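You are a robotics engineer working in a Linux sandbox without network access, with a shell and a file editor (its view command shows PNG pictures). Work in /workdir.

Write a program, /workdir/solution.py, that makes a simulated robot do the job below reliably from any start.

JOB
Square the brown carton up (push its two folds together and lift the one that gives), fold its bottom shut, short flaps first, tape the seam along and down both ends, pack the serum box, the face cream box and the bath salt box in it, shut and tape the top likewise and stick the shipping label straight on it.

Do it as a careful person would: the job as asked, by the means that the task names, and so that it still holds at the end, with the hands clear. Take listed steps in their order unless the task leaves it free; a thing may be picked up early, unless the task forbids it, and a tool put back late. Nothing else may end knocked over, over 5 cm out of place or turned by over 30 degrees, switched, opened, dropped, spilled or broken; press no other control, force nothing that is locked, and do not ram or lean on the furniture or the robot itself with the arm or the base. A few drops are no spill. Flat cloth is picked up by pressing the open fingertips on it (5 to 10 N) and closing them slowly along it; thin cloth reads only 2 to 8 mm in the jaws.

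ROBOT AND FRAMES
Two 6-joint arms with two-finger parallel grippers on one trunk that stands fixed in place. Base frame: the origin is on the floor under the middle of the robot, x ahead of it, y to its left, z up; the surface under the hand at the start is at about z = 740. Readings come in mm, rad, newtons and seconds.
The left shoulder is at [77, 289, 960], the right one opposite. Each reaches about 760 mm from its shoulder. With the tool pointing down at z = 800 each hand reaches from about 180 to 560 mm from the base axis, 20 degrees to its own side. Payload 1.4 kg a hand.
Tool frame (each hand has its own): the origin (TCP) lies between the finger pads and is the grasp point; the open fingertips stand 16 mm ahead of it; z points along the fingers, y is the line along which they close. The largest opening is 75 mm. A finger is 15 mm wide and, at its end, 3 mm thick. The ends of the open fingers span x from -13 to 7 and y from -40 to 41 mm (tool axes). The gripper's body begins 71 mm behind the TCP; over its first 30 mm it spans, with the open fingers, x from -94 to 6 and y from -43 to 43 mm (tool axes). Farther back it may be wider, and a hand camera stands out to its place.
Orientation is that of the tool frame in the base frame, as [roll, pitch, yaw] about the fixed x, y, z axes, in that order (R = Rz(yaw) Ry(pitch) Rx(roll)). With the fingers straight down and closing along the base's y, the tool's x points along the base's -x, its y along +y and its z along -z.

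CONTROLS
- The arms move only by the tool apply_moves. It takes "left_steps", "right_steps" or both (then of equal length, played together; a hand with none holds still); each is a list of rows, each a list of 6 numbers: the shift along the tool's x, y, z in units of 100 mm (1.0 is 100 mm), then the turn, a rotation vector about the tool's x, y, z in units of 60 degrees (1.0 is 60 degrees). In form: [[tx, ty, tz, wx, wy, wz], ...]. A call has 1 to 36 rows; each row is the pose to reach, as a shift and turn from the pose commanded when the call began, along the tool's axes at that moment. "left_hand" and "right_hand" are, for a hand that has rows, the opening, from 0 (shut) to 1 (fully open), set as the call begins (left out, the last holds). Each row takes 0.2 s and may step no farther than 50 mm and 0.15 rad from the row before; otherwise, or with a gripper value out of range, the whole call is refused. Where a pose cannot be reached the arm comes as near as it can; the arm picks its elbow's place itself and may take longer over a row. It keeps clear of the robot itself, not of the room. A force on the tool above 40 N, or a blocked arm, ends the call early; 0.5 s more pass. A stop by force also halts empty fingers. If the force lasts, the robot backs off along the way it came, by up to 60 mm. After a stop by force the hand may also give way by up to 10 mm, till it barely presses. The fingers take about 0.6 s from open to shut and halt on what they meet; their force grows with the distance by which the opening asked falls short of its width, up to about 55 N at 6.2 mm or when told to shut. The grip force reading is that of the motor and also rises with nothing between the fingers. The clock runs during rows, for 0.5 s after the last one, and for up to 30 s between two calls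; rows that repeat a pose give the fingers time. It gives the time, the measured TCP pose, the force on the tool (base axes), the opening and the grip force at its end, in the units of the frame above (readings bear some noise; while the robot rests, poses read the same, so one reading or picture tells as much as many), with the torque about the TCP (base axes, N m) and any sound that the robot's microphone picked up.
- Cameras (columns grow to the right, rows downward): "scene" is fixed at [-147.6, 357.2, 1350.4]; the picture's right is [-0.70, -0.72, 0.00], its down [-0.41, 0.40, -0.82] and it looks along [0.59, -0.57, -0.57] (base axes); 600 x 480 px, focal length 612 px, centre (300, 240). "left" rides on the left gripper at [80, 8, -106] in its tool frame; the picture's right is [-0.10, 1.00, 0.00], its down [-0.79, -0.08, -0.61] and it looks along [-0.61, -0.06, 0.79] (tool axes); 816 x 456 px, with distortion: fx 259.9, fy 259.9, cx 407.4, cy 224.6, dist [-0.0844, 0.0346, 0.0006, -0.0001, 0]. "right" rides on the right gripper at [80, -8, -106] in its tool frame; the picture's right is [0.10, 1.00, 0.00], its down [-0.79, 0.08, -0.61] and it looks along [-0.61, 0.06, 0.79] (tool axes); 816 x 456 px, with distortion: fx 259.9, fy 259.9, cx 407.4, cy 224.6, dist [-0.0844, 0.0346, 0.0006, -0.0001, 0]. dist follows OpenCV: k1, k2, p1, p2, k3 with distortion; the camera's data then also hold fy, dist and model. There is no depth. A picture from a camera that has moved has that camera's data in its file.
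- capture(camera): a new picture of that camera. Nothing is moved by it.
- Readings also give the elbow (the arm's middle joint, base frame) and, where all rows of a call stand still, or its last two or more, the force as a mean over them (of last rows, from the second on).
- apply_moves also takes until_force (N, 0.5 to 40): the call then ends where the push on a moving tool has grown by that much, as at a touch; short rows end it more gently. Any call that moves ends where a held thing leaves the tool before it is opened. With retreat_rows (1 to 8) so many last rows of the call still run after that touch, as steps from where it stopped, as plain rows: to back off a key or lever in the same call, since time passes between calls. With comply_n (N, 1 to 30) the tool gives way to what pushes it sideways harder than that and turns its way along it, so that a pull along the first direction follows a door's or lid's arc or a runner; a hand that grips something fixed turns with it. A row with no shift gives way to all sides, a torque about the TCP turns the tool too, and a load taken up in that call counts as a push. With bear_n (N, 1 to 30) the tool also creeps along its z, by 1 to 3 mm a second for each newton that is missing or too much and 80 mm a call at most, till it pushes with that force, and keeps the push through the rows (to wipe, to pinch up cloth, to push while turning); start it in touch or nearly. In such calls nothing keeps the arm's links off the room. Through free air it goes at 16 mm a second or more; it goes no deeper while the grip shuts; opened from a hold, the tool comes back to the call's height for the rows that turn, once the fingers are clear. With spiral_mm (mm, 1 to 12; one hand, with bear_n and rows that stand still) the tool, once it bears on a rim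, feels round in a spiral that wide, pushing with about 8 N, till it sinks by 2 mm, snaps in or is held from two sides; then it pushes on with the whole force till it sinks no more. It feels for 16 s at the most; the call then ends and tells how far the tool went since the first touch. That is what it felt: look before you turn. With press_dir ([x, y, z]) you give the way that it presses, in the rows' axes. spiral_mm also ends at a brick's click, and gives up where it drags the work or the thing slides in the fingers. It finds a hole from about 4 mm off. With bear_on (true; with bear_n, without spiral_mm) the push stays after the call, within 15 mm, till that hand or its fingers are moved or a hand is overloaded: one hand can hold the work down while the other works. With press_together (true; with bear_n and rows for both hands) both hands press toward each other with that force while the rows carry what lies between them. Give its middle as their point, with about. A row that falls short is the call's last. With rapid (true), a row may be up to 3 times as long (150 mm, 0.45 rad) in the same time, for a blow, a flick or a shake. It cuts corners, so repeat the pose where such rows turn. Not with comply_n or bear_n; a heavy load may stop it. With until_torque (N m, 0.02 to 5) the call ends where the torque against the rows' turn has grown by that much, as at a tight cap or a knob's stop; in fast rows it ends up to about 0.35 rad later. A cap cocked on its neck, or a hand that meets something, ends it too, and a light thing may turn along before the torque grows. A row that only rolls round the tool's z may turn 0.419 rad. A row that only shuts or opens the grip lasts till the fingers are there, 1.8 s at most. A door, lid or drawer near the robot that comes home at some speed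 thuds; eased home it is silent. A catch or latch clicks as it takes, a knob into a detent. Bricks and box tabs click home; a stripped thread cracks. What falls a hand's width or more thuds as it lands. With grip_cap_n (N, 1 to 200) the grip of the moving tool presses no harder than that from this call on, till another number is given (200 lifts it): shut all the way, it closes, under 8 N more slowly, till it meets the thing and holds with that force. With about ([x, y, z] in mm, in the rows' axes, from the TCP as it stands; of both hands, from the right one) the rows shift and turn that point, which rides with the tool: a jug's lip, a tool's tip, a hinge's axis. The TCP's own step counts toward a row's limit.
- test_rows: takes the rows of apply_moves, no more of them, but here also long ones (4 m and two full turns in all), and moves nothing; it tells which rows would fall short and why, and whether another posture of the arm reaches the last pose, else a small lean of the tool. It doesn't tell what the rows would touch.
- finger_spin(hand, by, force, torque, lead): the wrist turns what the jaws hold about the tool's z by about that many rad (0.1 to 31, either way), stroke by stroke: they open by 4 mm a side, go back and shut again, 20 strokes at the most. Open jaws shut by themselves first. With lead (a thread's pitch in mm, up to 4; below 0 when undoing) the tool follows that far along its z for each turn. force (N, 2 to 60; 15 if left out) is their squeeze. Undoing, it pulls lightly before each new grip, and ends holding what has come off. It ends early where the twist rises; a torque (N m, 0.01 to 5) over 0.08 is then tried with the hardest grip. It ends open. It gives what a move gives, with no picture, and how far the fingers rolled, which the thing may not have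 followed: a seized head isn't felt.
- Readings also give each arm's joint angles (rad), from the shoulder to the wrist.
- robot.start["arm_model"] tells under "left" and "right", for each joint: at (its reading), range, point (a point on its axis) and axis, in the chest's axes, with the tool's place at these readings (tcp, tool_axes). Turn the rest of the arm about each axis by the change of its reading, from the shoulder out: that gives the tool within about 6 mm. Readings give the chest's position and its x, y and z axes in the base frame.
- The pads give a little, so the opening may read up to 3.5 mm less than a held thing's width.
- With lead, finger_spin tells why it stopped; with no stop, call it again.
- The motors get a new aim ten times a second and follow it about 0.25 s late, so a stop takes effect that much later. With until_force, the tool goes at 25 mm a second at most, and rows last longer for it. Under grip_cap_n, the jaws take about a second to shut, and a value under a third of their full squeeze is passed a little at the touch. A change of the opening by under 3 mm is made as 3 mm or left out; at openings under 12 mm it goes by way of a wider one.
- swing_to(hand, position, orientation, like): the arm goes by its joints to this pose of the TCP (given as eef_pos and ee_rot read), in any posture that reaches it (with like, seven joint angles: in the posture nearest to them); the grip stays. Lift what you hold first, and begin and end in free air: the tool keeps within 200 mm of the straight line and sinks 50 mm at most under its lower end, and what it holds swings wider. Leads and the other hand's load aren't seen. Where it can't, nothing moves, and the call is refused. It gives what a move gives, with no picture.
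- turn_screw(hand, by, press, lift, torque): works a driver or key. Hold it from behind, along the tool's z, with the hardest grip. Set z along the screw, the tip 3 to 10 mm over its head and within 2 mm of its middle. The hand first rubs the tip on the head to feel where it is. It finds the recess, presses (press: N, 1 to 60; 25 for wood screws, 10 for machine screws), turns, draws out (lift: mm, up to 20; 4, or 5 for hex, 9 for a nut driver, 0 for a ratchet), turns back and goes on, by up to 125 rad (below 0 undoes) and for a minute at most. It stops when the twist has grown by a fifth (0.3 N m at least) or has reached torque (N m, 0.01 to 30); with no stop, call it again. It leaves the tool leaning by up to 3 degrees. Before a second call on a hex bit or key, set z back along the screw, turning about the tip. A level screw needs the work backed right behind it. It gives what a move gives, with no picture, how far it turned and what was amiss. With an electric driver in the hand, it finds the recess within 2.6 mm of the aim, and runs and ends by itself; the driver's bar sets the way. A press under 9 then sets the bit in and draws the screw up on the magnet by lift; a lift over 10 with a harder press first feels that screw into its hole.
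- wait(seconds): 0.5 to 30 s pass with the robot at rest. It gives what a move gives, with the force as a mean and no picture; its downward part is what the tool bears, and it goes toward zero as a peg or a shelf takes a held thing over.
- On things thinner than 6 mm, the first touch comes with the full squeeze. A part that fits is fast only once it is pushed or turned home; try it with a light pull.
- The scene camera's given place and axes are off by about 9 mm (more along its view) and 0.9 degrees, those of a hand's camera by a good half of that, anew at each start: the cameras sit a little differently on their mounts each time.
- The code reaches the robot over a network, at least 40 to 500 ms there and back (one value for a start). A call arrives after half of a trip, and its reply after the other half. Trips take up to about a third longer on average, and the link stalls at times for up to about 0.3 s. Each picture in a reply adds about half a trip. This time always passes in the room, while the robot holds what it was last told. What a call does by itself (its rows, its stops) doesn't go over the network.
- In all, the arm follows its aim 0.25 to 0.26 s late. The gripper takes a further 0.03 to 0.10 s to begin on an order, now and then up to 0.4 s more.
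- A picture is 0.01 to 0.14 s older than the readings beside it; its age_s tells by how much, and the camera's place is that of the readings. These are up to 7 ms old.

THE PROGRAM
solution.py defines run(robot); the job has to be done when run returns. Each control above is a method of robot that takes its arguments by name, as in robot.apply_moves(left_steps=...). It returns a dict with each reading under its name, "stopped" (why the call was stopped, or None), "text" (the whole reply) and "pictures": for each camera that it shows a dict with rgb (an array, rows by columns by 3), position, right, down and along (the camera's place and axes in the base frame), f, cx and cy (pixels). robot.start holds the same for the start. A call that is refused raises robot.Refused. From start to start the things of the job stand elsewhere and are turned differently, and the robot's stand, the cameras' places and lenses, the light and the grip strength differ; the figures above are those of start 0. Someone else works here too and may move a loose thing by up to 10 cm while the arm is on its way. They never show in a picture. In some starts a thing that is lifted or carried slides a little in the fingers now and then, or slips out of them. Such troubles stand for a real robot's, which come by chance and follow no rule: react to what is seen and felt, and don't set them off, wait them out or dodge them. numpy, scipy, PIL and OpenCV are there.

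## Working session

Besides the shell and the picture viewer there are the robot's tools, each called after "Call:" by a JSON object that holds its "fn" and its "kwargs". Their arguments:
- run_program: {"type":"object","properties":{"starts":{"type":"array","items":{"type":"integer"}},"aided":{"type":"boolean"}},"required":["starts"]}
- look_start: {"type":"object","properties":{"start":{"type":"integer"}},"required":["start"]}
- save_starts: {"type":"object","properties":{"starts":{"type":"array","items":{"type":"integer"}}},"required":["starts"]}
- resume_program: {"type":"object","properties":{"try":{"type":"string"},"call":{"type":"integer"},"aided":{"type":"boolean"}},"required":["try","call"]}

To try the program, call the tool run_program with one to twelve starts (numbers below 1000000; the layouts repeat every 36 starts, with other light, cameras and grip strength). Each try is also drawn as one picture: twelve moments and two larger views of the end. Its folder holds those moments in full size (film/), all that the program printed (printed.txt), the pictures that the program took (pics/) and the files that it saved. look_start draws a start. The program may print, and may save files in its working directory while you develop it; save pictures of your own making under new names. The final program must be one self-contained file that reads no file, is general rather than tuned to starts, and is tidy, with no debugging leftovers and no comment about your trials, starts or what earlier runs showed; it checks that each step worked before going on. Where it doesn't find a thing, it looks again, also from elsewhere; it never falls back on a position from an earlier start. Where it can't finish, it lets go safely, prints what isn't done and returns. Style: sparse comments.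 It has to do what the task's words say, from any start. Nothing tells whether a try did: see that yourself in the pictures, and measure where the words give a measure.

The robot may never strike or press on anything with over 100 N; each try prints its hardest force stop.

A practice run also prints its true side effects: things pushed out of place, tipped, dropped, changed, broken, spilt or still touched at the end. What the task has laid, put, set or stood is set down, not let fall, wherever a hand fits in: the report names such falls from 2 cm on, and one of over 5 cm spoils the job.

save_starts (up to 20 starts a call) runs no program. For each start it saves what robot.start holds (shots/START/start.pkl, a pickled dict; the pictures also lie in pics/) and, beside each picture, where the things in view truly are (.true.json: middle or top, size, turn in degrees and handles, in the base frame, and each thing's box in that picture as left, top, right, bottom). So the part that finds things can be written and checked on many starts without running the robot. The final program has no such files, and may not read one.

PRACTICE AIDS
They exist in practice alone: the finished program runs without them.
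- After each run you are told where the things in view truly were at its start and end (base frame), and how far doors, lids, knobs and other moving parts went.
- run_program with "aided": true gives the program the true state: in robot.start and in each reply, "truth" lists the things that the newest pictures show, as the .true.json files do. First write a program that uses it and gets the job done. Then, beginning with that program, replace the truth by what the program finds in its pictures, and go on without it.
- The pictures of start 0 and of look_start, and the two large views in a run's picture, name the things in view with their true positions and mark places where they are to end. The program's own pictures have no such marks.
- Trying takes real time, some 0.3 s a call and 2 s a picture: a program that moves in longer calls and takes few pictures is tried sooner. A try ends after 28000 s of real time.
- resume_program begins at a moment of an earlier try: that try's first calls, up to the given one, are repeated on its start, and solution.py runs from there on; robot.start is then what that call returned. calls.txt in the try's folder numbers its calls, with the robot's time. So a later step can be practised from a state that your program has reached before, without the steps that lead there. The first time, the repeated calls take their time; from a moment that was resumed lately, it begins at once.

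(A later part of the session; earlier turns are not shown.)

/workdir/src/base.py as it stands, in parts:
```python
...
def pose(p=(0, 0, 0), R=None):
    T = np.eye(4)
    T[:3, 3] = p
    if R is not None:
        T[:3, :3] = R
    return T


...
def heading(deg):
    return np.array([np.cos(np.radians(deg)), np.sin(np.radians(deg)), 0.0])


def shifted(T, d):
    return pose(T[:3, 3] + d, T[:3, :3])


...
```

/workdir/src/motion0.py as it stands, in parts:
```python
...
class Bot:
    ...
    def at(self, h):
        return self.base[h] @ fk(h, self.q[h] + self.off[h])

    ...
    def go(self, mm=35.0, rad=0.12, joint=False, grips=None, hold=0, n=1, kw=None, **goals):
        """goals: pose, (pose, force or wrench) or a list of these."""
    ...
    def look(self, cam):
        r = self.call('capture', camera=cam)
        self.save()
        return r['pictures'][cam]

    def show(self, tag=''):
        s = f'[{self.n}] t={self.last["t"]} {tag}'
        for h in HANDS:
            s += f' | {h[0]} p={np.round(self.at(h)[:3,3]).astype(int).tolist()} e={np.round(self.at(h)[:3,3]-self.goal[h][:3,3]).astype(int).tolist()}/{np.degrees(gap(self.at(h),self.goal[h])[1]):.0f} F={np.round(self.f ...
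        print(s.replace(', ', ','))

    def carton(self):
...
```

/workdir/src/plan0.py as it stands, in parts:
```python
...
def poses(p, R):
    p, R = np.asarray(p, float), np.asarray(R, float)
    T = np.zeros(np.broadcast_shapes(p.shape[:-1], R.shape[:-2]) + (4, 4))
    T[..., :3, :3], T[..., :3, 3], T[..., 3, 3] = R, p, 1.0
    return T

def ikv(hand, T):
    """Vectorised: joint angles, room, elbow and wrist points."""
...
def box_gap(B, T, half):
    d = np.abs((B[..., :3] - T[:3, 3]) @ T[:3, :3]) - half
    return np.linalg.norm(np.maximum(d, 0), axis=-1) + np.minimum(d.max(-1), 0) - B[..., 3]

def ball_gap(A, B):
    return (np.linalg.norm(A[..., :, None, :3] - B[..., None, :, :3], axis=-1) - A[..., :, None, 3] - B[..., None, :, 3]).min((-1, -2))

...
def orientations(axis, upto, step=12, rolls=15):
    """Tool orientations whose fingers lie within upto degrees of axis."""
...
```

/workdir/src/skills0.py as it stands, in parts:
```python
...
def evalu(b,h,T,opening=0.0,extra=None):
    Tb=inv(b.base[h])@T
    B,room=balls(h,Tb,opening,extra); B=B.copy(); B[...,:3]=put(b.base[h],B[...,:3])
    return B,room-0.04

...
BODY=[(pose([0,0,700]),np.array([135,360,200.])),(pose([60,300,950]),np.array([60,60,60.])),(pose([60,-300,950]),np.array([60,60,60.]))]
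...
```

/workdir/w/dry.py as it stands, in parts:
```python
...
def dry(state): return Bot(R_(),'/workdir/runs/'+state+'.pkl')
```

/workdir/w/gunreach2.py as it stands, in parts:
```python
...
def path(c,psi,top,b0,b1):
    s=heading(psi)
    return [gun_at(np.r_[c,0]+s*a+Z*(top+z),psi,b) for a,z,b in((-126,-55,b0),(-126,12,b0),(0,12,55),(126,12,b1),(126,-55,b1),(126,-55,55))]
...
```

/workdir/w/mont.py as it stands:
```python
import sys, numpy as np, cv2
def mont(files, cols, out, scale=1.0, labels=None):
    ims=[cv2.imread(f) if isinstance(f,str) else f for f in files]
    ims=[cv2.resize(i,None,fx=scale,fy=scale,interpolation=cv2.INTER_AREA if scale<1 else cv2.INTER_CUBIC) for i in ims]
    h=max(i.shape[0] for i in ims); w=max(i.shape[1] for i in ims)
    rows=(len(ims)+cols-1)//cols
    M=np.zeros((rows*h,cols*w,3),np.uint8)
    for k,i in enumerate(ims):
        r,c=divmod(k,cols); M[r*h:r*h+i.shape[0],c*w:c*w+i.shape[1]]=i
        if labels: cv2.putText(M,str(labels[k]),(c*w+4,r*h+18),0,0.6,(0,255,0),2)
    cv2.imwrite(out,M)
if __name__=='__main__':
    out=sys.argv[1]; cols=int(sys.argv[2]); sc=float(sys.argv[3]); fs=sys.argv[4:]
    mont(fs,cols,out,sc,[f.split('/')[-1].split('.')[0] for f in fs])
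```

```bash
cd /workdir; cat src/plan0.py; echo -------; cat src/skills0.py; echo ------; cat src/cam0.py; cat w/dry.py; cat w/last.sh; cat w/cal19.py
```

```text
from base import *

def poses(p, R):
    p, R = np.asarray(p, float), np.asarray(R, float)
    T = np.zeros(np.broadcast_shapes(p.shape[:-1], R.shape[:-2]) + (4, 4))
    T[..., :3, :3], T[..., :3, 3], T[..., 3, 3] = R, p, 1.0
    return T

def ikv(hand, T):
    """Vectorised: joint angles, room, elbow and wrist points."""
    s = SIDE[hand]
    x, z = T[..., :3, 0], T[..., :3, 2]
    root = np.array([60.0, 300.0 * s, 960.0])
    c = T[..., :3, 3] - HAND_LEN * z - HAND_OFF * x
    v = c - root
    yaw = np.arctan2(v[..., 1], v[..., 0])
    o = np.zeros_like(yaw)
    e, n = np.stack([np.cos(yaw), np.sin(yaw), o], -1), np.stack([-np.sin(yaw), np.cos(yaw), o], -1)
    dot = lambda a, b: (a * b).sum(-1)
    b = np.arcsin(np.clip(dot(z, n), -1, 1))
    a4 = np.arctan2(dot(z, e), z[..., 2]) % (2 * np.pi)
    d = np.sin(a4)[..., None] * e + np.cos(a4)[..., None] * Z
    r, h = dot(v, e) - 20.0 - WRIST * np.sin(a4), v[..., 2] - WRIST * np.cos(a4)
    reach = np.hypot(r, h)
    bend = np.arccos(np.clip((reach ** 2 - UPPER ** 2 - FORE ** 2) / (2 * UPPER * FORE), -1, 1))
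    a2 = np.arctan2(r, h) - np.arctan2(FORE * np.sin(bend), UPPER + FORE * np.cos(bend))
    y0 = np.cos(b)[..., None] * n - np.sin(b)[..., None] * d
    roll = np.arctan2(dot(x, y0), dot(x, np.cross(y0, z)))
    q3 = bend + FORE_BEND
    q = np.stack([-s * yaw, a2, q3, a4 - a2 - q3, np.pi / 2 + s * b, -s * roll], -1)
    room = np.minimum(np.minimum(q - Q_LO, Q_HI - q).min(-1), (UPPER + FORE - 4.0 - reach) / 100.0)
    elbow = root + 20 * e + UPPER * (np.sin(a2)[..., None] * e + np.cos(a2)[..., None] * Z)
    return q, room, elbow, c - WRIST * d

def hand_balls(opening):
    g = opening / 2
    fing = [(7, 2, 16), (-5, 2, 16), (7, 6, -10), (-22, 6, -10), (8, 15, -32), (-42, 15, -28), (-66, 20, -39), (-92, 24, -45), (8, 25, -60), (-42, 25, -60), (-92, 24, -65)]
    B = [(x, s * (g + y), z, 0) for x, y, z in fing for s in (-1, 1)]
    B += [(x, y, -85, 15) for x in (-8, -44, -80) for y in (-32, 0, 32)]
    B += [(-44, 0, -120, 36), (-44, 0, -166, 46), (85, 0, -122, 24), (50, 0, -125, 9), (20, 0, -125, 9)]
    return np.array(B, float)

def balls(hand, T, opening=0.0, extra=None):
    """Spheres (…, n, 4) round the hand and the arm, and the joints' room."""
    q, room, elbow, wrist = ikv(hand, T)
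    B = hand_balls(opening) if extra is None else np.r_[hand_balls(opening), extra]
    P = np.einsum('...ij,nj->...ni', T[..., :3, :3], B[:, :3]) + T[..., None, :3, 3]
    k = np.array([0, .25, .5, .75, 1])[:, None]
    A = wrist[..., None, :] * (1 - k) + elbow[..., None, :] * k
    r = np.r_[B[:, 3], 46, 38, 38, 45, 55]
    P = np.concatenate([P, A], -2)
    return np.concatenate([P, np.broadcast_to(r[:, None], P.shape[:-1] + (1,))], -1), room

def box_gap(B, T, half):
    d = np.abs((B[..., :3] - T[:3, 3]) @ T[:3, :3]) - half
    return np.linalg.norm(np.maximum(d, 0), axis=-1) + np.minimum(d.max(-1), 0) - B[..., 3]

def ball_gap(A, B):
    return (np.linalg.norm(A[..., :, None, :3] - B[..., None, :, :3], axis=-1) - A[..., :, None, 3] - B[..., None, :, 3]).min((-1, -2))

def frames(z, x):
    z = z / np.linalg.norm(z, axis=-1, keepdims=True)
    x = x - z * (x * z).sum(-1, keepdims=True)
    x = x / np.linalg.norm(x, axis=-1, keepdims=True)
    return np.stack([x, np.cross(z, x), z], -1)

def orientations(axis, upto, step=12, rolls=15):
    """Tool orientations whose fingers lie within upto degrees of axis."""
    axis = unit(axis); a = unit(np.cross(axis, X if abs(axis[0]) < .9 else Y)); c = np.cross(axis, a)
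    zs = [axis]
    for t in np.radians(np.arange(step, upto + 1, step)):
        ph = np.linspace(0, 2 * np.pi, max(4, int(2 * np.pi * np.sin(t) / np.radians(step))), endpoint=False)
        zs += list(np.cos(t) * axis + np.sin(t) * (np.cos(ph)[:, None] * a + np.sin(ph)[:, None] * c))
    zs = np.array(zs)
    R = frames(zs, np.broadcast_to(np.array([-1.0, 0.013, -1.0]), zs.shape))
    S = Rotation.from_rotvec(np.radians(np.arange(0, 360, rolls))[:, None] * Z).as_matrix()
    return (R[:, None] @ S[None]).reshape(-1, 3, 3)
-------
from motion0 import *
import itertools
def carton_pose(p,yaw,roll):
    """roll 0: lying, bottom toward -v; 90: bottom up; 180: lying, top toward -v; 270: upright"""
    u=heading(yaw); v=heading(yaw+90)
    return pose(p,rot(u,-roll)@np.column_stack([u,-Z,v]))
def wall_grip(h,e,a,cam,dy=0,dz=0):
    """in carton frame; e: wrist direction angle from -z(bottom) toward -y"""
    n=-SIDE[h]*X
    w=-np.cos(np.radians(e))*Z-np.sin(np.radians(e))*Y
    R=frame(-np.cos(np.radians(a))*n-np.sin(np.radians(a))*w,w*cam)
    return tipped(n*113.5+dy*Y+dz*Z,R)
def lowest(K,ztop=126,zbot=126):
    P=np.array([[x,y,z] for x in(-113,113) for y in(-78.5,78.5) for z in(-zbot,ztop)])
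    return put(K,P)[:,2].min()
def carry_path(a,b,n=8,clear=12,**ext):
    out=[]
    for s in np.linspace(0,1,n+1):
        x,y,yaw,roll=np.array(a)+(np.array(b)-np.array(a))*s
        K=carton_pose([x,y,0],yaw,roll); out.append(shifted(K,Z*(740+clear-lowest(K,**ext))))
    return [shifted(out[0],-clear*Z)]+out+[shifted(out[-1],-clear*Z)]
def best_grip(b,h,path,roll,dy=0,dz=0,emin=10):
    C=[]
    for e,a,cam in itertools.product(range(emin,130,10),(20,30,40,50),(1,-1)):
        if cam==1 and a>30: continue
        G=wall_grip(h,e-roll,a,cam,dy,dz)
        C.append((min(b.joints(h,K@G)[1] for K in path),e,a,cam))
    r,e,a,cam=max(C); print('grip',h,round(r,2),e,a,cam)
    return wall_grip(h,e-roll,a,cam,dy,dz)
def carry(b,path,G,f=7,open_=0.7,approach=True):
    out={h:-SIDE[h]*X for h in HANDS}
    if approach:
        b.go(joint=True,grips={h:open_ for h in HANDS},**{h:shifted(path[0]@shifted(G[h],30*out[h]),90*Z) for h in HANDS})
        b.go(**{h:[path[0]@shifted(G[h],30*out[h]),path[0]@shifted(G[h],8*out[h])] for h in HANDS}); b.show('near')
    W=lambda K,h,f:(K@G[h],-f*K[:3,:3]@out[h])
    b.go(n=4,hold=2,**{h:[W(path[0],h,1),W(path[0],h,f)] for h in HANDS}); b.show('squeezed')
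    b.go(mm=20,rad=0.1,hold=1,**{h:[W(K,h,f) for K in path[1:]] for h in HANDS}); b.show('down')
    b.go(n=3,**{h:[W(path[-1],h,0),path[-1]@shifted(G[h],25*out[h])] for h in HANDS})
    b.go(**{h:shifted(path[-1]@shifted(G[h],40*out[h]),60*Z) for h in HANDS})

def pivot(b,P,u,f=4,a=48,lean=(0.35,0.0),look=False):
    """P: list of (pivot middle, heading of u). Closed tips pinch both short walls."""
    def T(h,i,out=0):
        p,yaw=P[i]; u=heading(yaw); v=heading(yaw+90); n=-SIDE[h]*u
        l=lean[0] if i==0 else lean[1]
        R=frame(-n*np.cos(np.radians(a))-Z*np.sin(np.radians(a))+l*v,-v-0.3*n)
        return pose(p+n*(113.5+out)-R@np.array([6,0,16.]),R)
    F=lambda h,i,f: f*SIDE[h]*heading(P[i][1])
    b.go(joint=True,grips={h:0 for h in HANDS},**{h:shifted(T(h,0,30),90*Z) for h in HANDS})
    b.go(**{h:[T(h,0,30),T(h,0,8)] for h in HANDS}); b.show('near')
    b.go(n=3,hold=1,**{h:[(T(h,0),F(h,0,1)),(T(h,0),F(h,0,f))] for h in HANDS}); b.show('squeezed')
    b.go(mm=15,hold=1,**{h:(T(h,1),F(h,1,f)) for h in HANDS}); b.show('mid')
    if look: b.look('right'); b.look('left'); b.carton()
    b.go(mm=15,hold=3,**{h:[(T(h,i),F(h,i,f)) for i in range(2,len(P)-1)] for h in HANDS}); b.show('up')
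    if look: b.look('right'); b.carton()
    b.go(mm=8,hold=2,**{h:(T(h,-1),F(h,-1,f)) for h in HANDS}); b.show('down')
    b.go(n=3,**{h:[(T(h,-1),F(h,-1,0)),T(h,-1,25),shifted(T(h,-1,50),50*Z)] for h in HANDS})

from plan0 import *
def evalu(b,h,T,opening=0.0,extra=None):
    Tb=inv(b.base[h])@T
    B,room=balls(h,Tb,opening,extra); B=B.copy(); B[...,:3]=put(b.base[h],B[...,:3])
    return B,room-0.04

def pinch_pose(b,h,P,planes=True):
    """one tool orientation (in the frame that yaws with u) for the whole pivot path"""
    n0=SIDE[h]*Y   # outward when yaw=-90
    R0=np.array([frame(-n0*np.cos(a)-w*np.sin(a),w*c) for a in np.radians([8,15,22,30,38,46]) for w in [np.cos(e)*Z-np.sin(e)*X for e in np.radians(np.arange(-30,100,10))] for c in (1,-1)])
    Rs=np.array([rot(Z,yaw+90) for p,yaw in P]); N=Rs@n0
    R=Rs[None]@R0[:,None]
    tips=hand_balls(0)[:4,:3]
    k=np.argmin(np.einsum('cij,nj,i->cn',R0,tips,n0),1)
    T=poses(np.array([p for p,_ in P])+113.5*N-np.einsum('cpij,cj->cpi',R,tips[k]),R)
    B,room=evalu(b,h,T)
    wall=(np.einsum('cpni,pi->cpn',B[...,:3]-np.array([p for p,_ in P])[:,None],N)-113.5-B[...,3])
    d=np.linalg.norm(B[...,:3]-T[...,None,:3,3],axis=-1)
    slope=(wall/d)[...,4:].min((1,2))
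    low=(B[...,2]-B[...,3])[...,4:].min((1,2))-790
    corner=np.abs(R0[:,:,0]@n0)
    sc=np.minimum.reduce([room.min(1)/0.3,slope/0.3,low/15,corner/0.1])
    i=np.argmax(sc); print(h,'score',sc[i].round(2),'room',room.min(1)[i].round(2),'slope',slope[i].round(2),'low',low[i].round(),'z',R0[i][:,2].round(2),'x',R0[i][:,0].round(2))
    return T[i],N

def pivot(b,P,f=4,look=False):
    S={h:pinch_pose(b,h,P) for h in HANDS}
    T=lambda h,i,out=0: shifted(S[h][0][i],out*S[h][1][i])
    F=lambda h,i,f: -f*S[h][1][i]
    b.go(joint=True,grips={h:0 for h in HANDS},**{h:shifted(T(h,0,30),90*Z) for h in HANDS})
    b.go(**{h:[T(h,0,30),T(h,0,8)] for h in HANDS}); b.show('near')
    b.go(n=3,hold=1,**{h:[(T(h,0),F(h,0,1)),(T(h,0),F(h,0,f))] for h in HANDS}); b.show('squeezed')
    b.go(mm=15,hold=1,**{h:(T(h,1),F(h,1,f)) for h in HANDS}); b.show('mid')
    if look: b.look('right'); b.look('left'); b.carton()
    b.go(mm=15,hold=3,**{h:[(T(h,i),F(h,i,f)) for i in range(2,len(P)-1)] for h in HANDS}); b.show('up')
    if look: b.look('right'); b.carton()
    b.go(mm=8,hold=2,**{h:(T(h,-1),F(h,-1,f)) for h in HANDS}); b.show('down')
    b.go(n=3,**{h:[(T(h,-1),F(h,-1,0)),T(h,-1,25),T(h,-1,50)] for h in HANDS})

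def rel(b):
    """tips in the frames of the short walls: (out, along the wall toward the back, toward the top)"""
    t=b.truth; s=''
    for h in HANDS:
        try:
            w=t[f'brown carton {h} wall']; c=np.array(w['centre']); piv=np.array(w['pivot'])
            f=[k for k in (f'brown carton {h} top flap',f'brown carton {h} bottom flap') if k in t][0]
            kz=unit(np.array(t[f]['pivot'])-c)*(1 if 'top' in f else -1); ax=unit(w['axis']); kz=ax*np.sign(ax@kz)
            d=c-piv; d=unit(d-kz*(d@kz)); p=put(b.at(h),[1,0,16])-c
            s+=f' {h}: {np.round([abs(p@np.cross(d,kz)),-SIDE[h]*p@d,p@kz],0)}'
        except Exception as e: s+=f' {h}: ?'
    print('      ',s)

BODY=[(pose([0,0,700]),np.array([135,360,200.])),(pose([60,300,950]),np.array([60,60,60.])),(pose([60,-300,950]),np.array([60,60,60.]))]
def flap_grip(c,yaw,roll,pitch,gam,flip,du,bent=0,lift=0):
    u=heading(yaw); v=heading(yaw+90); R=rot(u,-roll)
    p=R@(du*u-50.5*v+76.75*Z+rot(u,bent)@(-66*v))
    z0=rot(u,-pitch)@v; n=rot(u,-pitch)@Z
    z=rot(n,gam)@z0; y=n*flip
    K=carton_pose([0,0,0],yaw,roll)
    return pose(np.r_[c,740+lift-lowest(K)]+p,np.column_stack([np.cross(y,z),y,z]))
def tip_up(b,h,c0,y0,c1,y1,bent=0):
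    c0,c1=np.array(c0,float),np.array(c1,float)
    C=[(g,f,du) for g in(-30,-15,0,15,30) for f in(1,-1) for du in(-15,0,15) if g*f>=-15]
    keys=((0,22,bent,0),(15,30,0,0),(35,42,0,10),(60,62,0,12),(88,82,0,14),(90,84,0,-2))
    T=np.array([[flap_grip(c0+(c1-c0)*r/90,y0+(y1-y0)*r/90,r,p,*k,be,l) for r,p,be,l in keys] for k in C])
    T=np.concatenate([T[:,:1]@pose([0,0,-55]),T],1)
    B,room=evalu(b,h,T,20)
    cl=np.min([box_gap(B[...,:-3,:],*x).min(-1) for x in BODY],0)
    s=np.minimum(room/0.3,cl/30); i=np.argmax(s.min(1)); print('tip_up',s[i].round(1),C[i])
    return list(T[i])
------
from base import *
FOCAL, CX, CY = 259.9, 407.4, 224.6
DIST = np.array([-0.0844, 0.0346, 0.0006, -0.0001, 0.0])
K = np.array([[FOCAL, 0, CX], [0, FOCAL, CY], [0, 0, 1.0]])

def mount(hand):
    s = SIDE[hand]
    z = unit([-0.6092, -0.0597 * s, 0.7908]); x = unit([-0.0975 * s, 0.9952, 0.0])
    x = unit(x - z * (x @ z))
    return pose([79.5, 7.7 * s, -106.0], np.column_stack([x, np.cross(z, x), z]))

def cam_pose(p):
    R = np.column_stack([p['right'], p['down'], p['along']])
    u, _, v = np.linalg.svd(R)
    return pose(p['position'], u @ v)

def distort(n):
    x, y = n[..., 0], n[..., 1]
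    r2 = np.minimum(x * x + y * y, 9.0)
    k = 1 + DIST[0] * r2 + DIST[1] * r2 * r2
    return np.stack([(x * k + 2 * DIST[2] * x * y + DIST[3] * (r2 + 2 * x * x)) * FOCAL + CX, (y * k + DIST[2] * (r2 + 2 * y * y) + 2 * DIST[3] * x * y) * FOCAL + CY], -1)

def project(C, P):
    v = (np.asarray(P, float) - C[:3, 3]) @ C[:3, :3]
    z = np.maximum(v[..., 2:], 1e-3)
    return distort(v[..., :2] / z)

def undist(uv):
    uv = np.asarray(uv, float).reshape(-1, 1, 2)
    return cv2.undistortPointsIter(uv, K, DIST, None, None, (3, 30, 1e-7)).reshape(-1, 2)

def rays(C, uv):
    n = undist(uv)
    return np.c_[n, np.ones(len(n))] @ C[:3, :3].T

def on_plane(C, uv, z):
    d = rays(C, uv)
    return C[:3, 3] + d * ((z - C[2, 3]) / d[:, 2:])

def ortho(img, C, z, x0, x1, y0, y1, res=1.0):
    """Top view: up is +x, left is +y."""
    xs, ys = np.arange(x1, x0, -res), np.arange(y1, y0, -res)
    P = np.stack([*np.meshgrid(xs, ys, indexing='ij'), np.full((len(xs), len(ys)), z)], -1)
    uv = project(C, P).astype(np.float32)
    return cv2.remap(img, uv[..., 0], uv[..., 1], cv2.INTER_CUBIC)
import sys; sys.path.insert(0,'/workdir')
from solution import *
import time
class R_: start={}
def dry(state): return Bot(R_(),'/workdir/runs/'+state+'.pkl')
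#!/bin/bash
# montage of the newest run's pictures: last.sh cols scale [count] [pattern]
d=$(ls -d /workdir/runs/* | tail -1); echo $d
python3 /workdir/w/mont.py /workdir/w/a.png $1 $2 $(ls $d/pics/*${4}.png | grep -v '/000_' | tail -${3:-12})
import sys; sys.path.insert(0,'/workdir/src'); sys.path.insert(0,'/workdir/w')
from cam0 import *
import pickle
def vec(x): return pose(x[:3],Rotation.from_rotvec(np.radians(x[3:6])).as_matrix())
_x={h:pickle.load(open(f'/workdir/w/fit_{h}.pkl','rb')) for h in HANDS}
OFF={h:np.radians(_x[h][:6]) for h in HANDS}
MNT={h:mount(h)@vec(_x[h][6:12]) for h in HANDS}
BASE={h:pose([60,300*SIDE[h],890])@vec(_x[h][24:30]*[1,1,1,1,1,0])@inv(pose([60,300*SIDE[h],890])) for h in HANDS}
def toolq(h,q): return BASE[h]@fk(h,q+OFF[h])
def camq(h,q): return toolq(h,q)@MNT[h]
def grid(o,x0,x1,y0,y1,res,step=20):
    for x in range(int(np.ceil(x0/step))*step,x1,step):
        r=int((x1-x)/res); cv2.line(o,(0,r),(8,r),(255,0,0)); cv2.putText(o,str(x),(10,r+4),0,0.4,(255,0,0))
        for y in range(int(np.ceil(y0/step))*step,y1,step): cv2.circle(o,(int((y1-y)/res),r),1,(0,255,0),-1)
    for y in range(int(np.ceil(y0/step))*step,y1,step):
        c=int((y1-y)/res); cv2.line(o,(c,0),(c,8),(255,0,0)); cv2.putText(o,str(y),(c-8,20),0,0.4,(255,0,0))
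    return o
if __name__=='__main__':
    from mont import mont
    V,pairs=pickle.load(open('/workdir/w/sfm.pkl','rb'))
    G=pose([435,-466,0],rot(Z,4)); ims=[]
    for i,z in((22,794),(26,794),(27,794),(26,742)):
        v=V[i];C=inv(G)@camq(v['h'],v['q'])
        o=ortho(v['img'][...,::-1],C,z,-170,170,-80,80,0.35)
        ims.append(grid((255*(o/255.)**0.7).astype(np.uint8),-170,170,-80,80,.35))
    mont(ims,4,'/workdir/w/b.png')
```

View /workdir/start0/pics/000_scene.png

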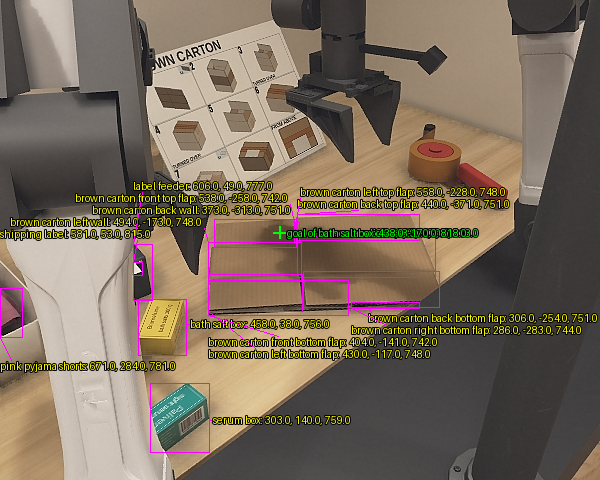

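Call:
{"fn": "resume_program", "kwargs": {"try": "021_start19", "call": 63, "aided": true}}

```text
start 19: the program ran to its end; ended at 134 s after 13 calls; force stops 0; side effects: none; picture: runs/035_start19/film.png
truly, at the start (base frame, mm): brown carton middle [385.0, -148.0, 742.0], turned -75.0 degrees; serum box middle [257.0, 189.0, 759.0], turned 96.0 degrees; brown carton inside top [342.0, -159.0, 818.0], turned -75.0 degrees; face cream box middle [382.0, 232.0, 760.0], turned -85.0 degrees; bath salt box middle [360.0, 64.0, 756.0], turned 33.0 degrees; shipping label middle [539.0, 130.0, 815.0], turned -88.0 degrees; brown carton left bottom flap middle [294.0, -136.0, 748.0], turned to 0.0 degrees (shut 90.0, open 0.0); brown carton front bottom flap middle [299.0, -171.0, 742.0], turned to 0.0 degrees (shut 90.0, open 0.0); brown carton left wall middle [375.0, -114.0, 748.0], turned to 2.0 degrees (shut 90.0, open 0.0); brown carton left top flap middle [457.0, -91.0, 748.0], turned to 0.0 degrees (shut 90.0, open 0.0); brown carton back bottom flap middle [339.0, -316.0, 751.0], turned to 0.0 degrees (shut 90.0, open 0.0); brown carton front top flap middle [470.0, -124.0, 742.0], turned to 0.0 degrees (shut 90.0, open 0.0); brown carton back wall middle [424.0, -292.0, 751.0], turned to 178.0 degrees (shut 90.0, open 0.0); brown carton right bottom flap middle [352.0, -348.0, 744.0], turned to -0.0 degrees (shut 90.0, open 0.0); brown carton back top flap middle [510.0, -269.0, 751.0], turned to 0.0 degrees (shut 90.0, open 0.0); red tape gun middle [435.0, -466.0, 769.0], turned 4.0 degrees
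truly, at the end (base frame, mm): brown carton middle [349.0, -170.0, 866.0], turned -65.0 degrees; serum box middle [257.0, 189.0, 759.0], turned 96.0 degrees; brown carton inside top [419.0, -138.0, 911.0], turned -65.0 degrees; face cream box middle [382.0, 232.0, 760.0], turned -85.0 degrees; bath salt box middle [360.0, 64.0, 756.0], turned 33.0 degrees; shipping label middle [539.0, 130.0, 815.0], turned -88.0 degrees; brown carton back bottom flap middle [488.0, -107.0, 955.0], turned to 2.1 degrees (shut 90.0, open 0.0); brown carton right bottom flap middle [465.0, -240.0, 951.0], turned to -0.0 degrees (shut 90.0, open 0.0); brown carton left bottom flap middle [373.0, -36.0, 951.0], turned to -0.0 degrees (shut 90.0, open 0.0); brown carton back wall middle [489.0, -106.0, 866.0], turned to 90.1 degrees (shut 90.0, open 0.0); brown carton front bottom flap middle [350.0, -170.0, 955.0], turned to 1.2 degrees (shut 90.0, open 0.0); brown carton right wall middle [466.0, -240.0, 866.0], turned to 89.9 degrees (shut 90.0, open 0.0); brown carton left wall middle [373.0, -36.0, 866.0], turned to 89.9 degrees (shut 90.0, open 0.0); brown carton back top flap middle [489.0, -106.0, 778.0], turned to -0.3 degrees (shut 90.0, open 0.0); brown carton right top flap middle [465.0, -240.0, 782.0], turned to -0.0 degrees (shut 90.0, open 0.0); brown carton left top flap middle [373.0, -37.0, 782.0], turned to 1.3 degrees (shut 90.0, open 0.0)
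truly, parts that move: brown carton left bottom flap turns from 90 (shut) to 0 (open) degrees: 0 at the start, 0 to 0 on the way, -0 at the end; brown carton front bottom flap turns from 90 (shut) to 0 (open) degrees: 0 at the start, 0 to 1.2 on the way, 1.2 at the end; brown carton left wall turns from 90 (shut) to 0 (open) degrees: 2 at the start, 2 to 91.9 on the way, 89.9 at the end; brown carton left top flap turns from 90 (shut) to 0 (open) degrees: 0 at the start, 0 to 1.3 on the way, 1.3 at the end; brown carton back bottom flap turns from 90 (shut) to 0 (open) degrees: 0 at the start, -4.5 to 14.9 on the way, 2.1 at the end; brown carton front top flap turns from 90 (shut) to 0 (open) degrees: 0 at the start, 0 to 0 on the way, 0 at the end; brown carton back wall turns from 90 (shut) to 0 (open) degrees: 178 at the start, 88.1 to 178 on the way, 90.1 at the end; brown carton right bottom flap turns from 90 (shut) to 0 (open) degrees: -0 at the start, -0 to -0 on the way, -0 at the end
tip_up [-0.3 -0.4  1.1  2.5  1.7  0.3  0.3] (-15, -1, 15)
[65] t=118.8 at | l p=[323,195,945] e=[-4,3,2]/0 F=[0,-1,-2] W=[1,-2,-2] o=0.0 | r p=[297,-178,878] e=[-2,-3,-1]/1 F=[-1,1,2] W=[3,0,0] o=44.8
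[67] t=122.5 shut | l p=[324,195,946] e=[-4,3,2]/0 F=[0,-1,-2] W=[1,-2,-2] o=0.0 | r p=[299,-180,890] e=[0,-5,11]/5 F=[-1,0,3] W=[3,-1,-6] o=13.6
     carton [411.0, -132.0, 742.0] yaw -77.0 tilt 0 bbf=8 btf=-0 bw=91 fbf=1 lbf=-0 ltf=1 lw=89 rbf=-0 rtf=-0 rw=89 
[69] t=126.5 60 | l p=[324,195,946] e=[-4,3,2]/0 F=[0,-1,-2] W=[1,-2,-2] o=0.0 | r p=[418,-155,1036] e=[-3,1,-3]/1 F=[-2,-1,-3] W=[1,0,0] o=3.1
     carton [344.0, -165.0, 849.0] yaw -69.0 tilt 58 bbf=-4 btf=-0 bw=90 fbf=1 lbf=-0 ltf=1 lw=90 rbf=-0 rtf=-0 rw=90 
[71] t=129.7 90 | l p=[324,195,946] e=[-3,3,3]/0 F=[0,-1,-1] W=[1,-2,-2] o=0.0 | r p=[490,-128,985] e=[4,3,5]/2 F=[-3,-2,1] W=[0,-1,-1] o=3.1
     carton [349.0, -170.0, 866.0] yaw -65.0 tilt 90 bbf=8 btf=-0 bw=90 fbf=1 lbf=-0 ltf=1 lw=90 rbf=-0 rtf=-0 rw=90 
   ! out of reach right 1 -0.076 [ 0.63  0.71  0.74  1.58  1.87 -1.43]
[74] t=133.2 off | l p=[324,195,946] e=[-3,3,3]/0 F=[0,0,-2] W=[1,-2,-2] o=0.0 | r p=[492,-110,1025] e=[15,13,2]/5 F=[-6,-6,-5] W=[0,-1,0] o=30.1
     carton [349.0, -170.0, 866.0] yaw -65.0 tilt 90 bbf=2 btf=-0 bw=90 fbf=1 lbf=-0 ltf=1 lw=90 rbf=-0 rtf=-0 rw=90
```

```bash
cd /workdir; bash w/last.sh 3 0.6
```

```text
/workdir/runs/035_start19
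```

View /workdir/w/a.png

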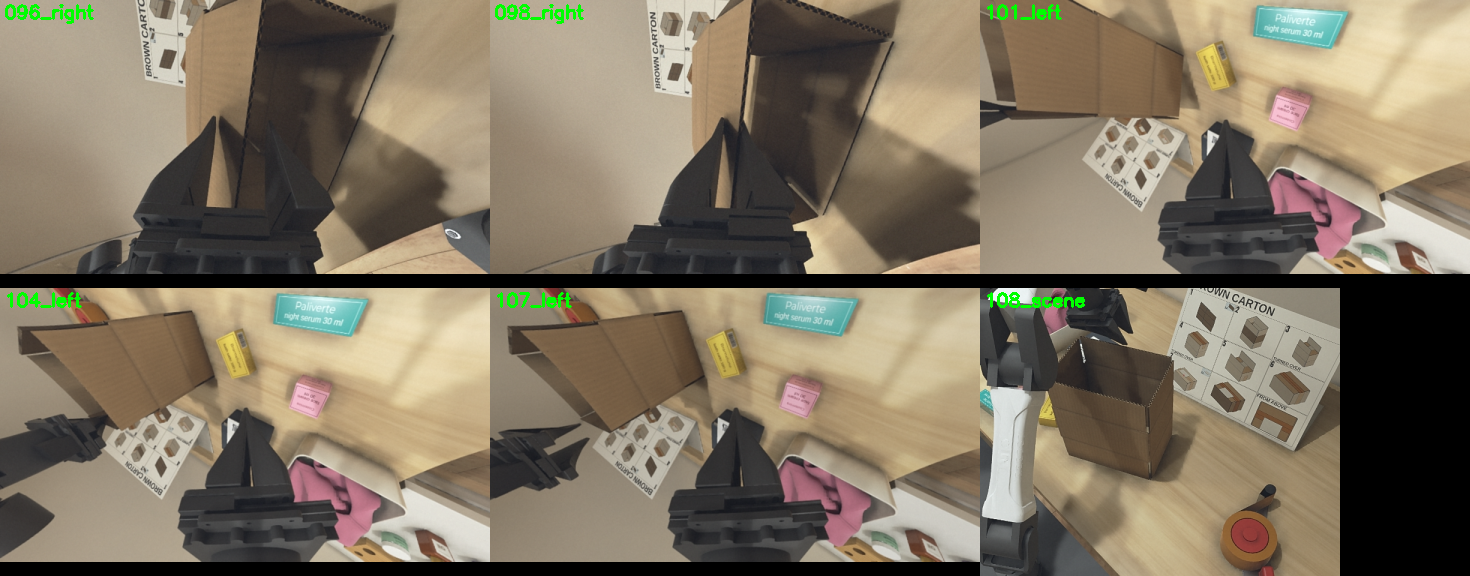

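```bash
cd /workdir
cat > src/skills1.py <<'E'
from skills0 import *
TIPS=np.array([[7,2,16],[7,-2,16],[-5,2,16],[-5,-2,16.]])
def flap_axes(out,th):
    t=np.radians(th); return -np.sin(t)*out+np.cos(t)*Z, np.cos(t)*out+np.sin(t)*Z
def flap_box(H,out,th,half):
    d,n=flap_axes(out,th)
    return pose(H+37.5*d,np.column_stack([np.cross(d,n),d,n])),np.array([half,37.5,2])
def hinges(c,yaw,rim):
    u,v=heading(yaw),heading(yaw+90); c=np.r_[c[:2],rim]
    return {'L':(c-111.5*u,-u,73),'R':(c+111.5*u,u,73),'F':(c-76.5*v,-v,110),'B':(c+76.5*v,v,110)}
def fold_plan(b,jobs,c,yaw,rim,others,ths,r=55,slides=(-25,0,25),top=40):
    """jobs: hand->flap; others: flap->angle"""
    Hs=hinges(c,yaw,rim); u=heading(yaw)
    body=(pose(np.r_[c[:2],(740+rim)/2],rot(Z,yaw)),np.array([113.5,78.5,(rim-740)/2]))
    best={}
    for h,f in jobs.items():
        H,out,half=Hs[f]; a=np.cross(Z,out); ax=np.cross(out,Z)
        D,N=np.array([flap_axes(out,t) for t in ths]).transpose(1,0,2)
        R0=orientations(-Z,72,12,20)
        R0=R0[R0[:,:,2]@N[-1]<-0.2]
        C=[]
        for k in (0,.2,.4):
            Rk=np.array([rot(ax,k*(t-ths[-1])) for t in ths])
            R=Rk[None]@R0[:,None]
            R=R[(np.einsum('cpi,pi->cp',R[...,2],N)<-0.15).all(1)]
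            tp=np.einsum('cpij,nj->cpni',R,TIPS); dep=np.einsum('cpni,pi->cpn',tp,N).min(-1)
            for s in (slides[h] if isinstance(slides,dict) else slides):
                P=H+r*D+2*N+s*a-(tp.mean(2)+(dep-np.einsum('cpi,pi->cp',tp.mean(2),N))[...,None]*N)
                C.append(poses(P,R))
        T=np.concatenate(C)
        room=ikv(h,inv(b.base[h])@T)[1].min(1); T=T[room>0.1]
        B,room=evalu(b,h,T)
        dist=np.linalg.norm(B[...,:3]-put_tip(T)[...,None,:],axis=-1)
        sc=[room.min(1)/0.3]
        own=np.stack([box_gap(B[:,i],*flap_box(H,out,t,half)) for i,t in enumerate(ths)],1)
        sc.append((own/np.minimum(dist,70))[...,4:].min((1,2))/0.25)
        sc.append(np.min([box_gap(B,*flap_box(*Hs[g][:2],t,Hs[g][2])).min((1,2)) for g,t in others.items()]+[np.full(len(T),99.)],0)/15)
        walls=[(pose(Hh-50*Z,np.column_stack([np.cross(Z,o),Z,-o])),np.array([l,50,2])) for Hh,o,l in Hs.values()]
        sc.append(np.min([box_gap(B[...,4:,:],*w).min((1,2)) for w in walls],0)/12)
        sc.append(np.min([box_gap(B[...,:-3,:],*x).min((1,2)) for x in BODY],0)/20)
        S=np.array(sc); s=S.min(0)+0.03*np.minimum(S,2).sum(0); i=np.argsort(-s)[:top*10:3]
        best[h]=(T[i],B[i],s[i],S[:,i])
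    if len(jobs)==2:
        (Tl,Bl,sl,Sl),(Tr,Br,sr,Sr)=best['left'],best['right']
        g=np.array([ball_gap(Bl[i,None,-2:],Br[:,-2:]).min(1) for i in range(len(Bl))])
        s=np.minimum(np.minimum(sl[:,None],sr[None]),g/25)+0.02*(sl[:,None]+sr[None]); i,j=np.unravel_index(np.argmax(s),s.shape)
        print('fold',jobs,Sl[:,i].round(1),Sr[:,j].round(1),'gap',g[i,j].round())
        res={'left':Tl[i],'right':Tr[j]}
    else:
        res={h:best[h][0][0] for h in jobs}; print('fold',jobs,[best[h][3][:,0].round(1) for h in jobs])
    for h,T in res.items(): print('  ',h,'z0',T[0,:3,2].round(2),'z1',T[-1,:3,2].round(2),'x1',T[-1,:3,0].round(2),'p',T[0,:3,3].round(),T[-1,:3,3].round())
    return {h:[(T,flap_axes(Hs[jobs[h]][1],t)[1]) for T,t in zip(res[h],ths)] for h in res}
def put_tip(T): return T[...,:3,3]+16*T[...,:3,2]+T[...,:3,0]
E
cat > solution.py <<'E'
import sys; sys.path.insert(0,'/workdir/src')
from skills1 import *
def run(robot):
    b=Bot(robot,'/workdir/runs/035_start19/state74.pkl')
    ths=[0,25,50,75,100,125,140]
    P=fold_plan(b,{'left':'L','right':'R'},(419,-138),-65,916,{'F':0,'B':0},ths)
    b.go(right=shifted(b.at('right'),np.array([0,-90,20.])),grips={'right':0})
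    b.go(joint=True,**{h:shifted(P[h][0][0],40*P[h][0][1]+30*Z) for h in HANDS})
    b.go(**{h:shifted(P[h][0][0],10*P[h][0][1]) for h in HANDS}); b.show('near'); b.look('scene')
    f=lambda i:min(4,ths[i]/10)
    b.go(mm=12,hold=1,**{h:[(T,-n*f(i)) for i,(T,n) in enumerate(P[h])][:4] for h in HANDS}); b.show('75'); b.look('right'); b.carton()
    b.go(mm=12,hold=5,**{h:[(T,-n*f(i)) for i,(T,n) in enumerate(P[h])][4:] for h in HANDS}); b.show('140'); b.look('right'); b.carton()
    b.go(mm=25,**{h:[P[h][i][0] for i in (5,4,3,2)] for h in HANDS}); b.show('off'); b.look('right'); b.carton(); b.look('scene')
E
cat > /tmp/d.py <<'E'
exec(open('/workdir/w/dry.py').read()); b=dry('035_start19/state74')
t=time.time()
P=fold_plan(b,{'left':'L','right':'R'},(419,-138),-65,916,{'F':0,'B':0},[0,25,50,75,100,125,140]); print(time.time()-t)
P=fold_plan(b,{'left':'B','right':'F'},(419,-138),-65,916,{'L':85,'R':85},[0,25,50,75,100,115],slides=(-60,-30,0,30,60)); print(time.time()-t)
P=fold_plan(b,{'left':'F','right':'B'},(419,-138),-65,916,{'L':85,'R':85},[0,25,50,75,100,115],slides=(-60,-30,0,30,60)); print(time.time()-t)
E
python3 /tmp/d.py
```

```text
fold {'left': 'L', 'right': 'R'} [1.3 1.  0.7 1.2 6.8] [ 1.3  1.3  1.3  1.5 11.6] gap 22.0
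   left z0 [ 0.37 -0.5  -0.78] z1 [ 0.18 -0.1  -0.98] x1 [-0.95 -0.26 -0.15] p [343. -35. 984.] [364. -81. 893.]
   right z0 [ 0.2   0.35 -0.91] z1 [ 0.2   0.35 -0.91] x1 [ 0.11 -0.94 -0.34] p [ 489. -241.  986.] [ 468. -196.  894.]
3.591787815093994
fold {'left': 'B', 'right': 'F'} [ 0.7  0.6  0.4  2.2 10.3] [1.2 0.6 0.7 1.1 3. ] gap 13.0
   left z0 [-0.02 -0.82 -0.57] z1 [ 0.21 -0.71 -0.67] x1 [ 0.87  0.44 -0.2 ] p [ 508. -117.  981.] [ 449. -144.  910.]
   right z0 [ 0.59  0.71 -0.37] z1 [ 0.4   0.63 -0.67] x1 [-0.9   0.16 -0.4 ] p [ 336. -184.  978.] [ 392. -158.  911.]
8.795996189117432Traceback (most recent call last):
  File "/tmp/d.py", line 5, in <module>
    P=fold_plan(b,{'left':'F','right':'B'},(419,-138),-65,916,{'L':85,'R':85},[0,25,50,75,100,115],slides=(-60,-30,0,30,60)); print(time.time()-t)
  File "/workdir/src/skills1.py", line 46, in fold_plan
    s=np.minimum(np.minimum(sl[:,None],sr[None]),g/25)+0.02*(sl[:,None]+sr[None]); i,j=np.unravel_index(np.argmax(s),s.shape)
                                                                                                        ~~~~~~~~~^^^
    return _wrapfunc(a, 'argmax', axis=axis, out=out, **kwds)
    return bound(*args, **kwds)
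ValueError: attempt to get argmax of an empty sequence
```

Call:
{"fn": "resume_program", "kwargs": {"try": "035_start19", "call": 74, "aided": true}}

```text
start 19: the program ran to its end; ended at 153 s after 11 calls; force stops 0; side effects: none; picture: runs/036_start19/film.png
truly, at the start (base frame, mm): brown carton middle [385.0, -148.0, 742.0], turned -75.0 degrees; serum box middle [257.0, 189.0, 759.0], turned 96.0 degrees; brown carton inside top [342.0, -159.0, 818.0], turned -75.0 degrees; face cream box middle [382.0, 232.0, 760.0], turned -85.0 degrees; bath salt box middle [360.0, 64.0, 756.0], turned 33.0 degrees; shipping label middle [539.0, 130.0, 815.0], turned -88.0 degrees; brown carton left bottom flap middle [294.0, -136.0, 748.0], turned to 0.0 degrees (shut 90.0, open 0.0); brown carton front bottom flap middle [299.0, -171.0, 742.0], turned to 0.0 degrees (shut 90.0, open 0.0); brown carton left wall middle [375.0, -114.0, 748.0], turned to 2.0 degrees (shut 90.0, open 0.0); brown carton left top flap middle [457.0, -91.0, 748.0], turned to 0.0 degrees (shut 90.0, open 0.0); brown carton back bottom flap middle [339.0, -316.0, 751.0], turned to 0.0 degrees (shut 90.0, open 0.0); brown carton front top flap middle [470.0, -124.0, 742.0], turned to 0.0 degrees (shut 90.0, open 0.0); brown carton back wall middle [424.0, -292.0, 751.0], turned to 178.0 degrees (shut 90.0, open 0.0); brown carton right bottom flap middle [352.0, -348.0, 744.0], turned to -0.0 degrees (shut 90.0, open 0.0); brown carton back top flap middle [510.0, -269.0, 751.0], turned to 0.0 degrees (shut 90.0, open 0.0); red tape gun middle [435.0, -466.0, 769.0], turned 4.0 degrees
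truly, at the end (base frame, mm): brown carton middle [391.0, -217.0, 866.0], turned -60.0 degrees; serum box middle [257.0, 189.0, 759.0], turned 96.0 degrees; brown carton inside top [458.0, -178.0, 911.0], turned -60.0 degrees; face cream box middle [382.0, 232.0, 760.0], turned -85.0 degrees; bath salt box middle [360.0, 64.0, 756.0], turned 33.0 degrees; shipping label middle [539.0, 130.0, 815.0], turned -88.0 degrees; brown carton left bottom flap middle [405.0, -86.0, 951.0], turned to 7.8 degrees (shut 90.0, open 0.0); brown carton right bottom flap middle [496.0, -245.0, 928.0], turned to 66.7 degrees (shut 90.0, open 0.0); brown carton back bottom flap middle [524.0, -140.0, 955.0], turned to 0.2 degrees (shut 90.0, open 0.0); brown carton front bottom flap middle [390.0, -217.0, 955.0], turned to -1.5 degrees (shut 90.0, open 0.0); brown carton left wall middle [402.0, -81.0, 866.0], turned to 90.1 degrees (shut 90.0, open 0.0); brown carton back wall middle [524.0, -140.0, 866.0], turned to 89.9 degrees (shut 90.0, open 0.0); brown carton right wall middle [514.0, -275.0, 866.0], turned to 90.1 degrees (shut 90.0, open 0.0); brown carton left top flap middle [403.0, -82.0, 782.0], turned to 1.3 degrees (shut 90.0, open 0.0); brown carton back top flap middle [523.0, -140.0, 778.0], turned to 1.5 degrees (shut 90.0, open 0.0); brown carton front top flap middle [391.0, -217.0, 778.0], turned to -0.3 degrees (shut 90.0, open 0.0)
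truly, parts that move: brown carton left bottom flap turns from 90 (shut) to 0 (open) degrees: 0 at the start, 0 to 20.4 on the way, 7.8 at the end; brown carton front bottom flap turns from 90 (shut) to 0 (open) degrees: 0 at the start, -7.8 to 1.2 on the way, -1.5 at the end; brown carton left wall turns from 90 (shut) to 0 (open) degrees: 2 at the start, 2 to 98.7 on the way, 90.1 at the end; brown carton left top flap turns from 90 (shut) to 0 (open) degrees: 0 at the start, 0 to 1.3 on the way, 1.3 at the end; brown carton back bottom flap turns from 90 (shut) to 0 (open) degrees: 0 at the start, -4.5 to 14.9 on the way, 0.2 at the end; brown carton front top flap turns from 90 (shut) to 0 (open) degrees: 0 at the start, -0.6 to 1.8 on the way, -0.3 at the end; brown carton back wall turns from 90 (shut) to 0 (open) degrees: 178 at the start, 81.3 to 178 on the way, 89.9 at the end; brown carton right bottom flap turns from 90 (shut) to 0 (open) degrees: -0 at the start, -0 to 121.2 on the way, 66.7 at the end
fold {'left': 'L', 'right': 'R'} [1.3 1.  0.7 1.2 6.8] [ 1.3  1.3  1.3  1.5 11.6] gap 22.0
   left z0 [ 0.37 -0.5  -0.78] z1 [ 0.18 -0.1  -0.98] x1 [-0.95 -0.26 -0.15] p [343. -35. 984.] [364. -81. 893.]
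   right z0 [ 0.2   0.35 -0.91] z1 [ 0.2   0.35 -0.91] x1 [ 0.11 -0.94 -0.34] p [ 489. -241.  986.] [ 468. -196.  894.]
[77] t=142.2 near | l p=[341,-29,984] e=[3,-2,1]/1 F=[-1,3,1] W=[-1,1,1] o=0.0 | r p=[493,-250,986] e=[0,0,1]/0 F=[7,0,3] W=[0,0,0] o=0.0
[79] t=145.7 75 | l p=[350,-66,942] e=[-18,24,-6]/6 F=[-7,9,4] W=[3,-5,-6] o=0.0 | r p=[479,-199,963] e=[16,-14,14]/5 F=[5,-4,8] W=[-1,4,-7] o=0.0
     carton [375.0, -192.0, 866.0] yaw -60.0 tilt 90 bbf=0 bw=81 fbf=-8 ftf=-1 lbf=14 ltf=1 lw=99 rbf=52 rtf=-0 rw=99 
[81] t=149.3 140 | l p=[355,-71,925] e=[-9,10,32]/1 F=[-5,6,12] W=[1,-2,-14] o=0.0 | r p=[488,-207,905] e=[20,-11,11]/6 F=[1,1,6] W=[-1,0,-4] o=0.0
     carton [379.0, -196.0, 866.0] yaw -60.0 tilt 90 bbf=0 btf=2 bw=88 fbf=-2 lbf=20 ltf=1 lw=92 rbf=121 rtf=-0 rw=92 
[83] t=151.9 off | l p=[361,-78,965] e=[-1,0,-2]/0 F=[4,-4,2] W=[-1,1,1] o=0.0 | r p=[470,-199,972] e=[1,-1,2]/0 F=[-2,1,-2] W=[0,0,-1] o=0.0
     carton [391.0, -217.0, 866.0] yaw -60.0 tilt 90 bbf=0 btf=2 bw=90 fbf=-2 ftf=-0 lbf=8 ltf=1 lw=90 rbf=67 rw=90
```

```bash
cd /workdir; bash w/last.sh 3 0.6
```

```text
/workdir/runs/036_start19
```

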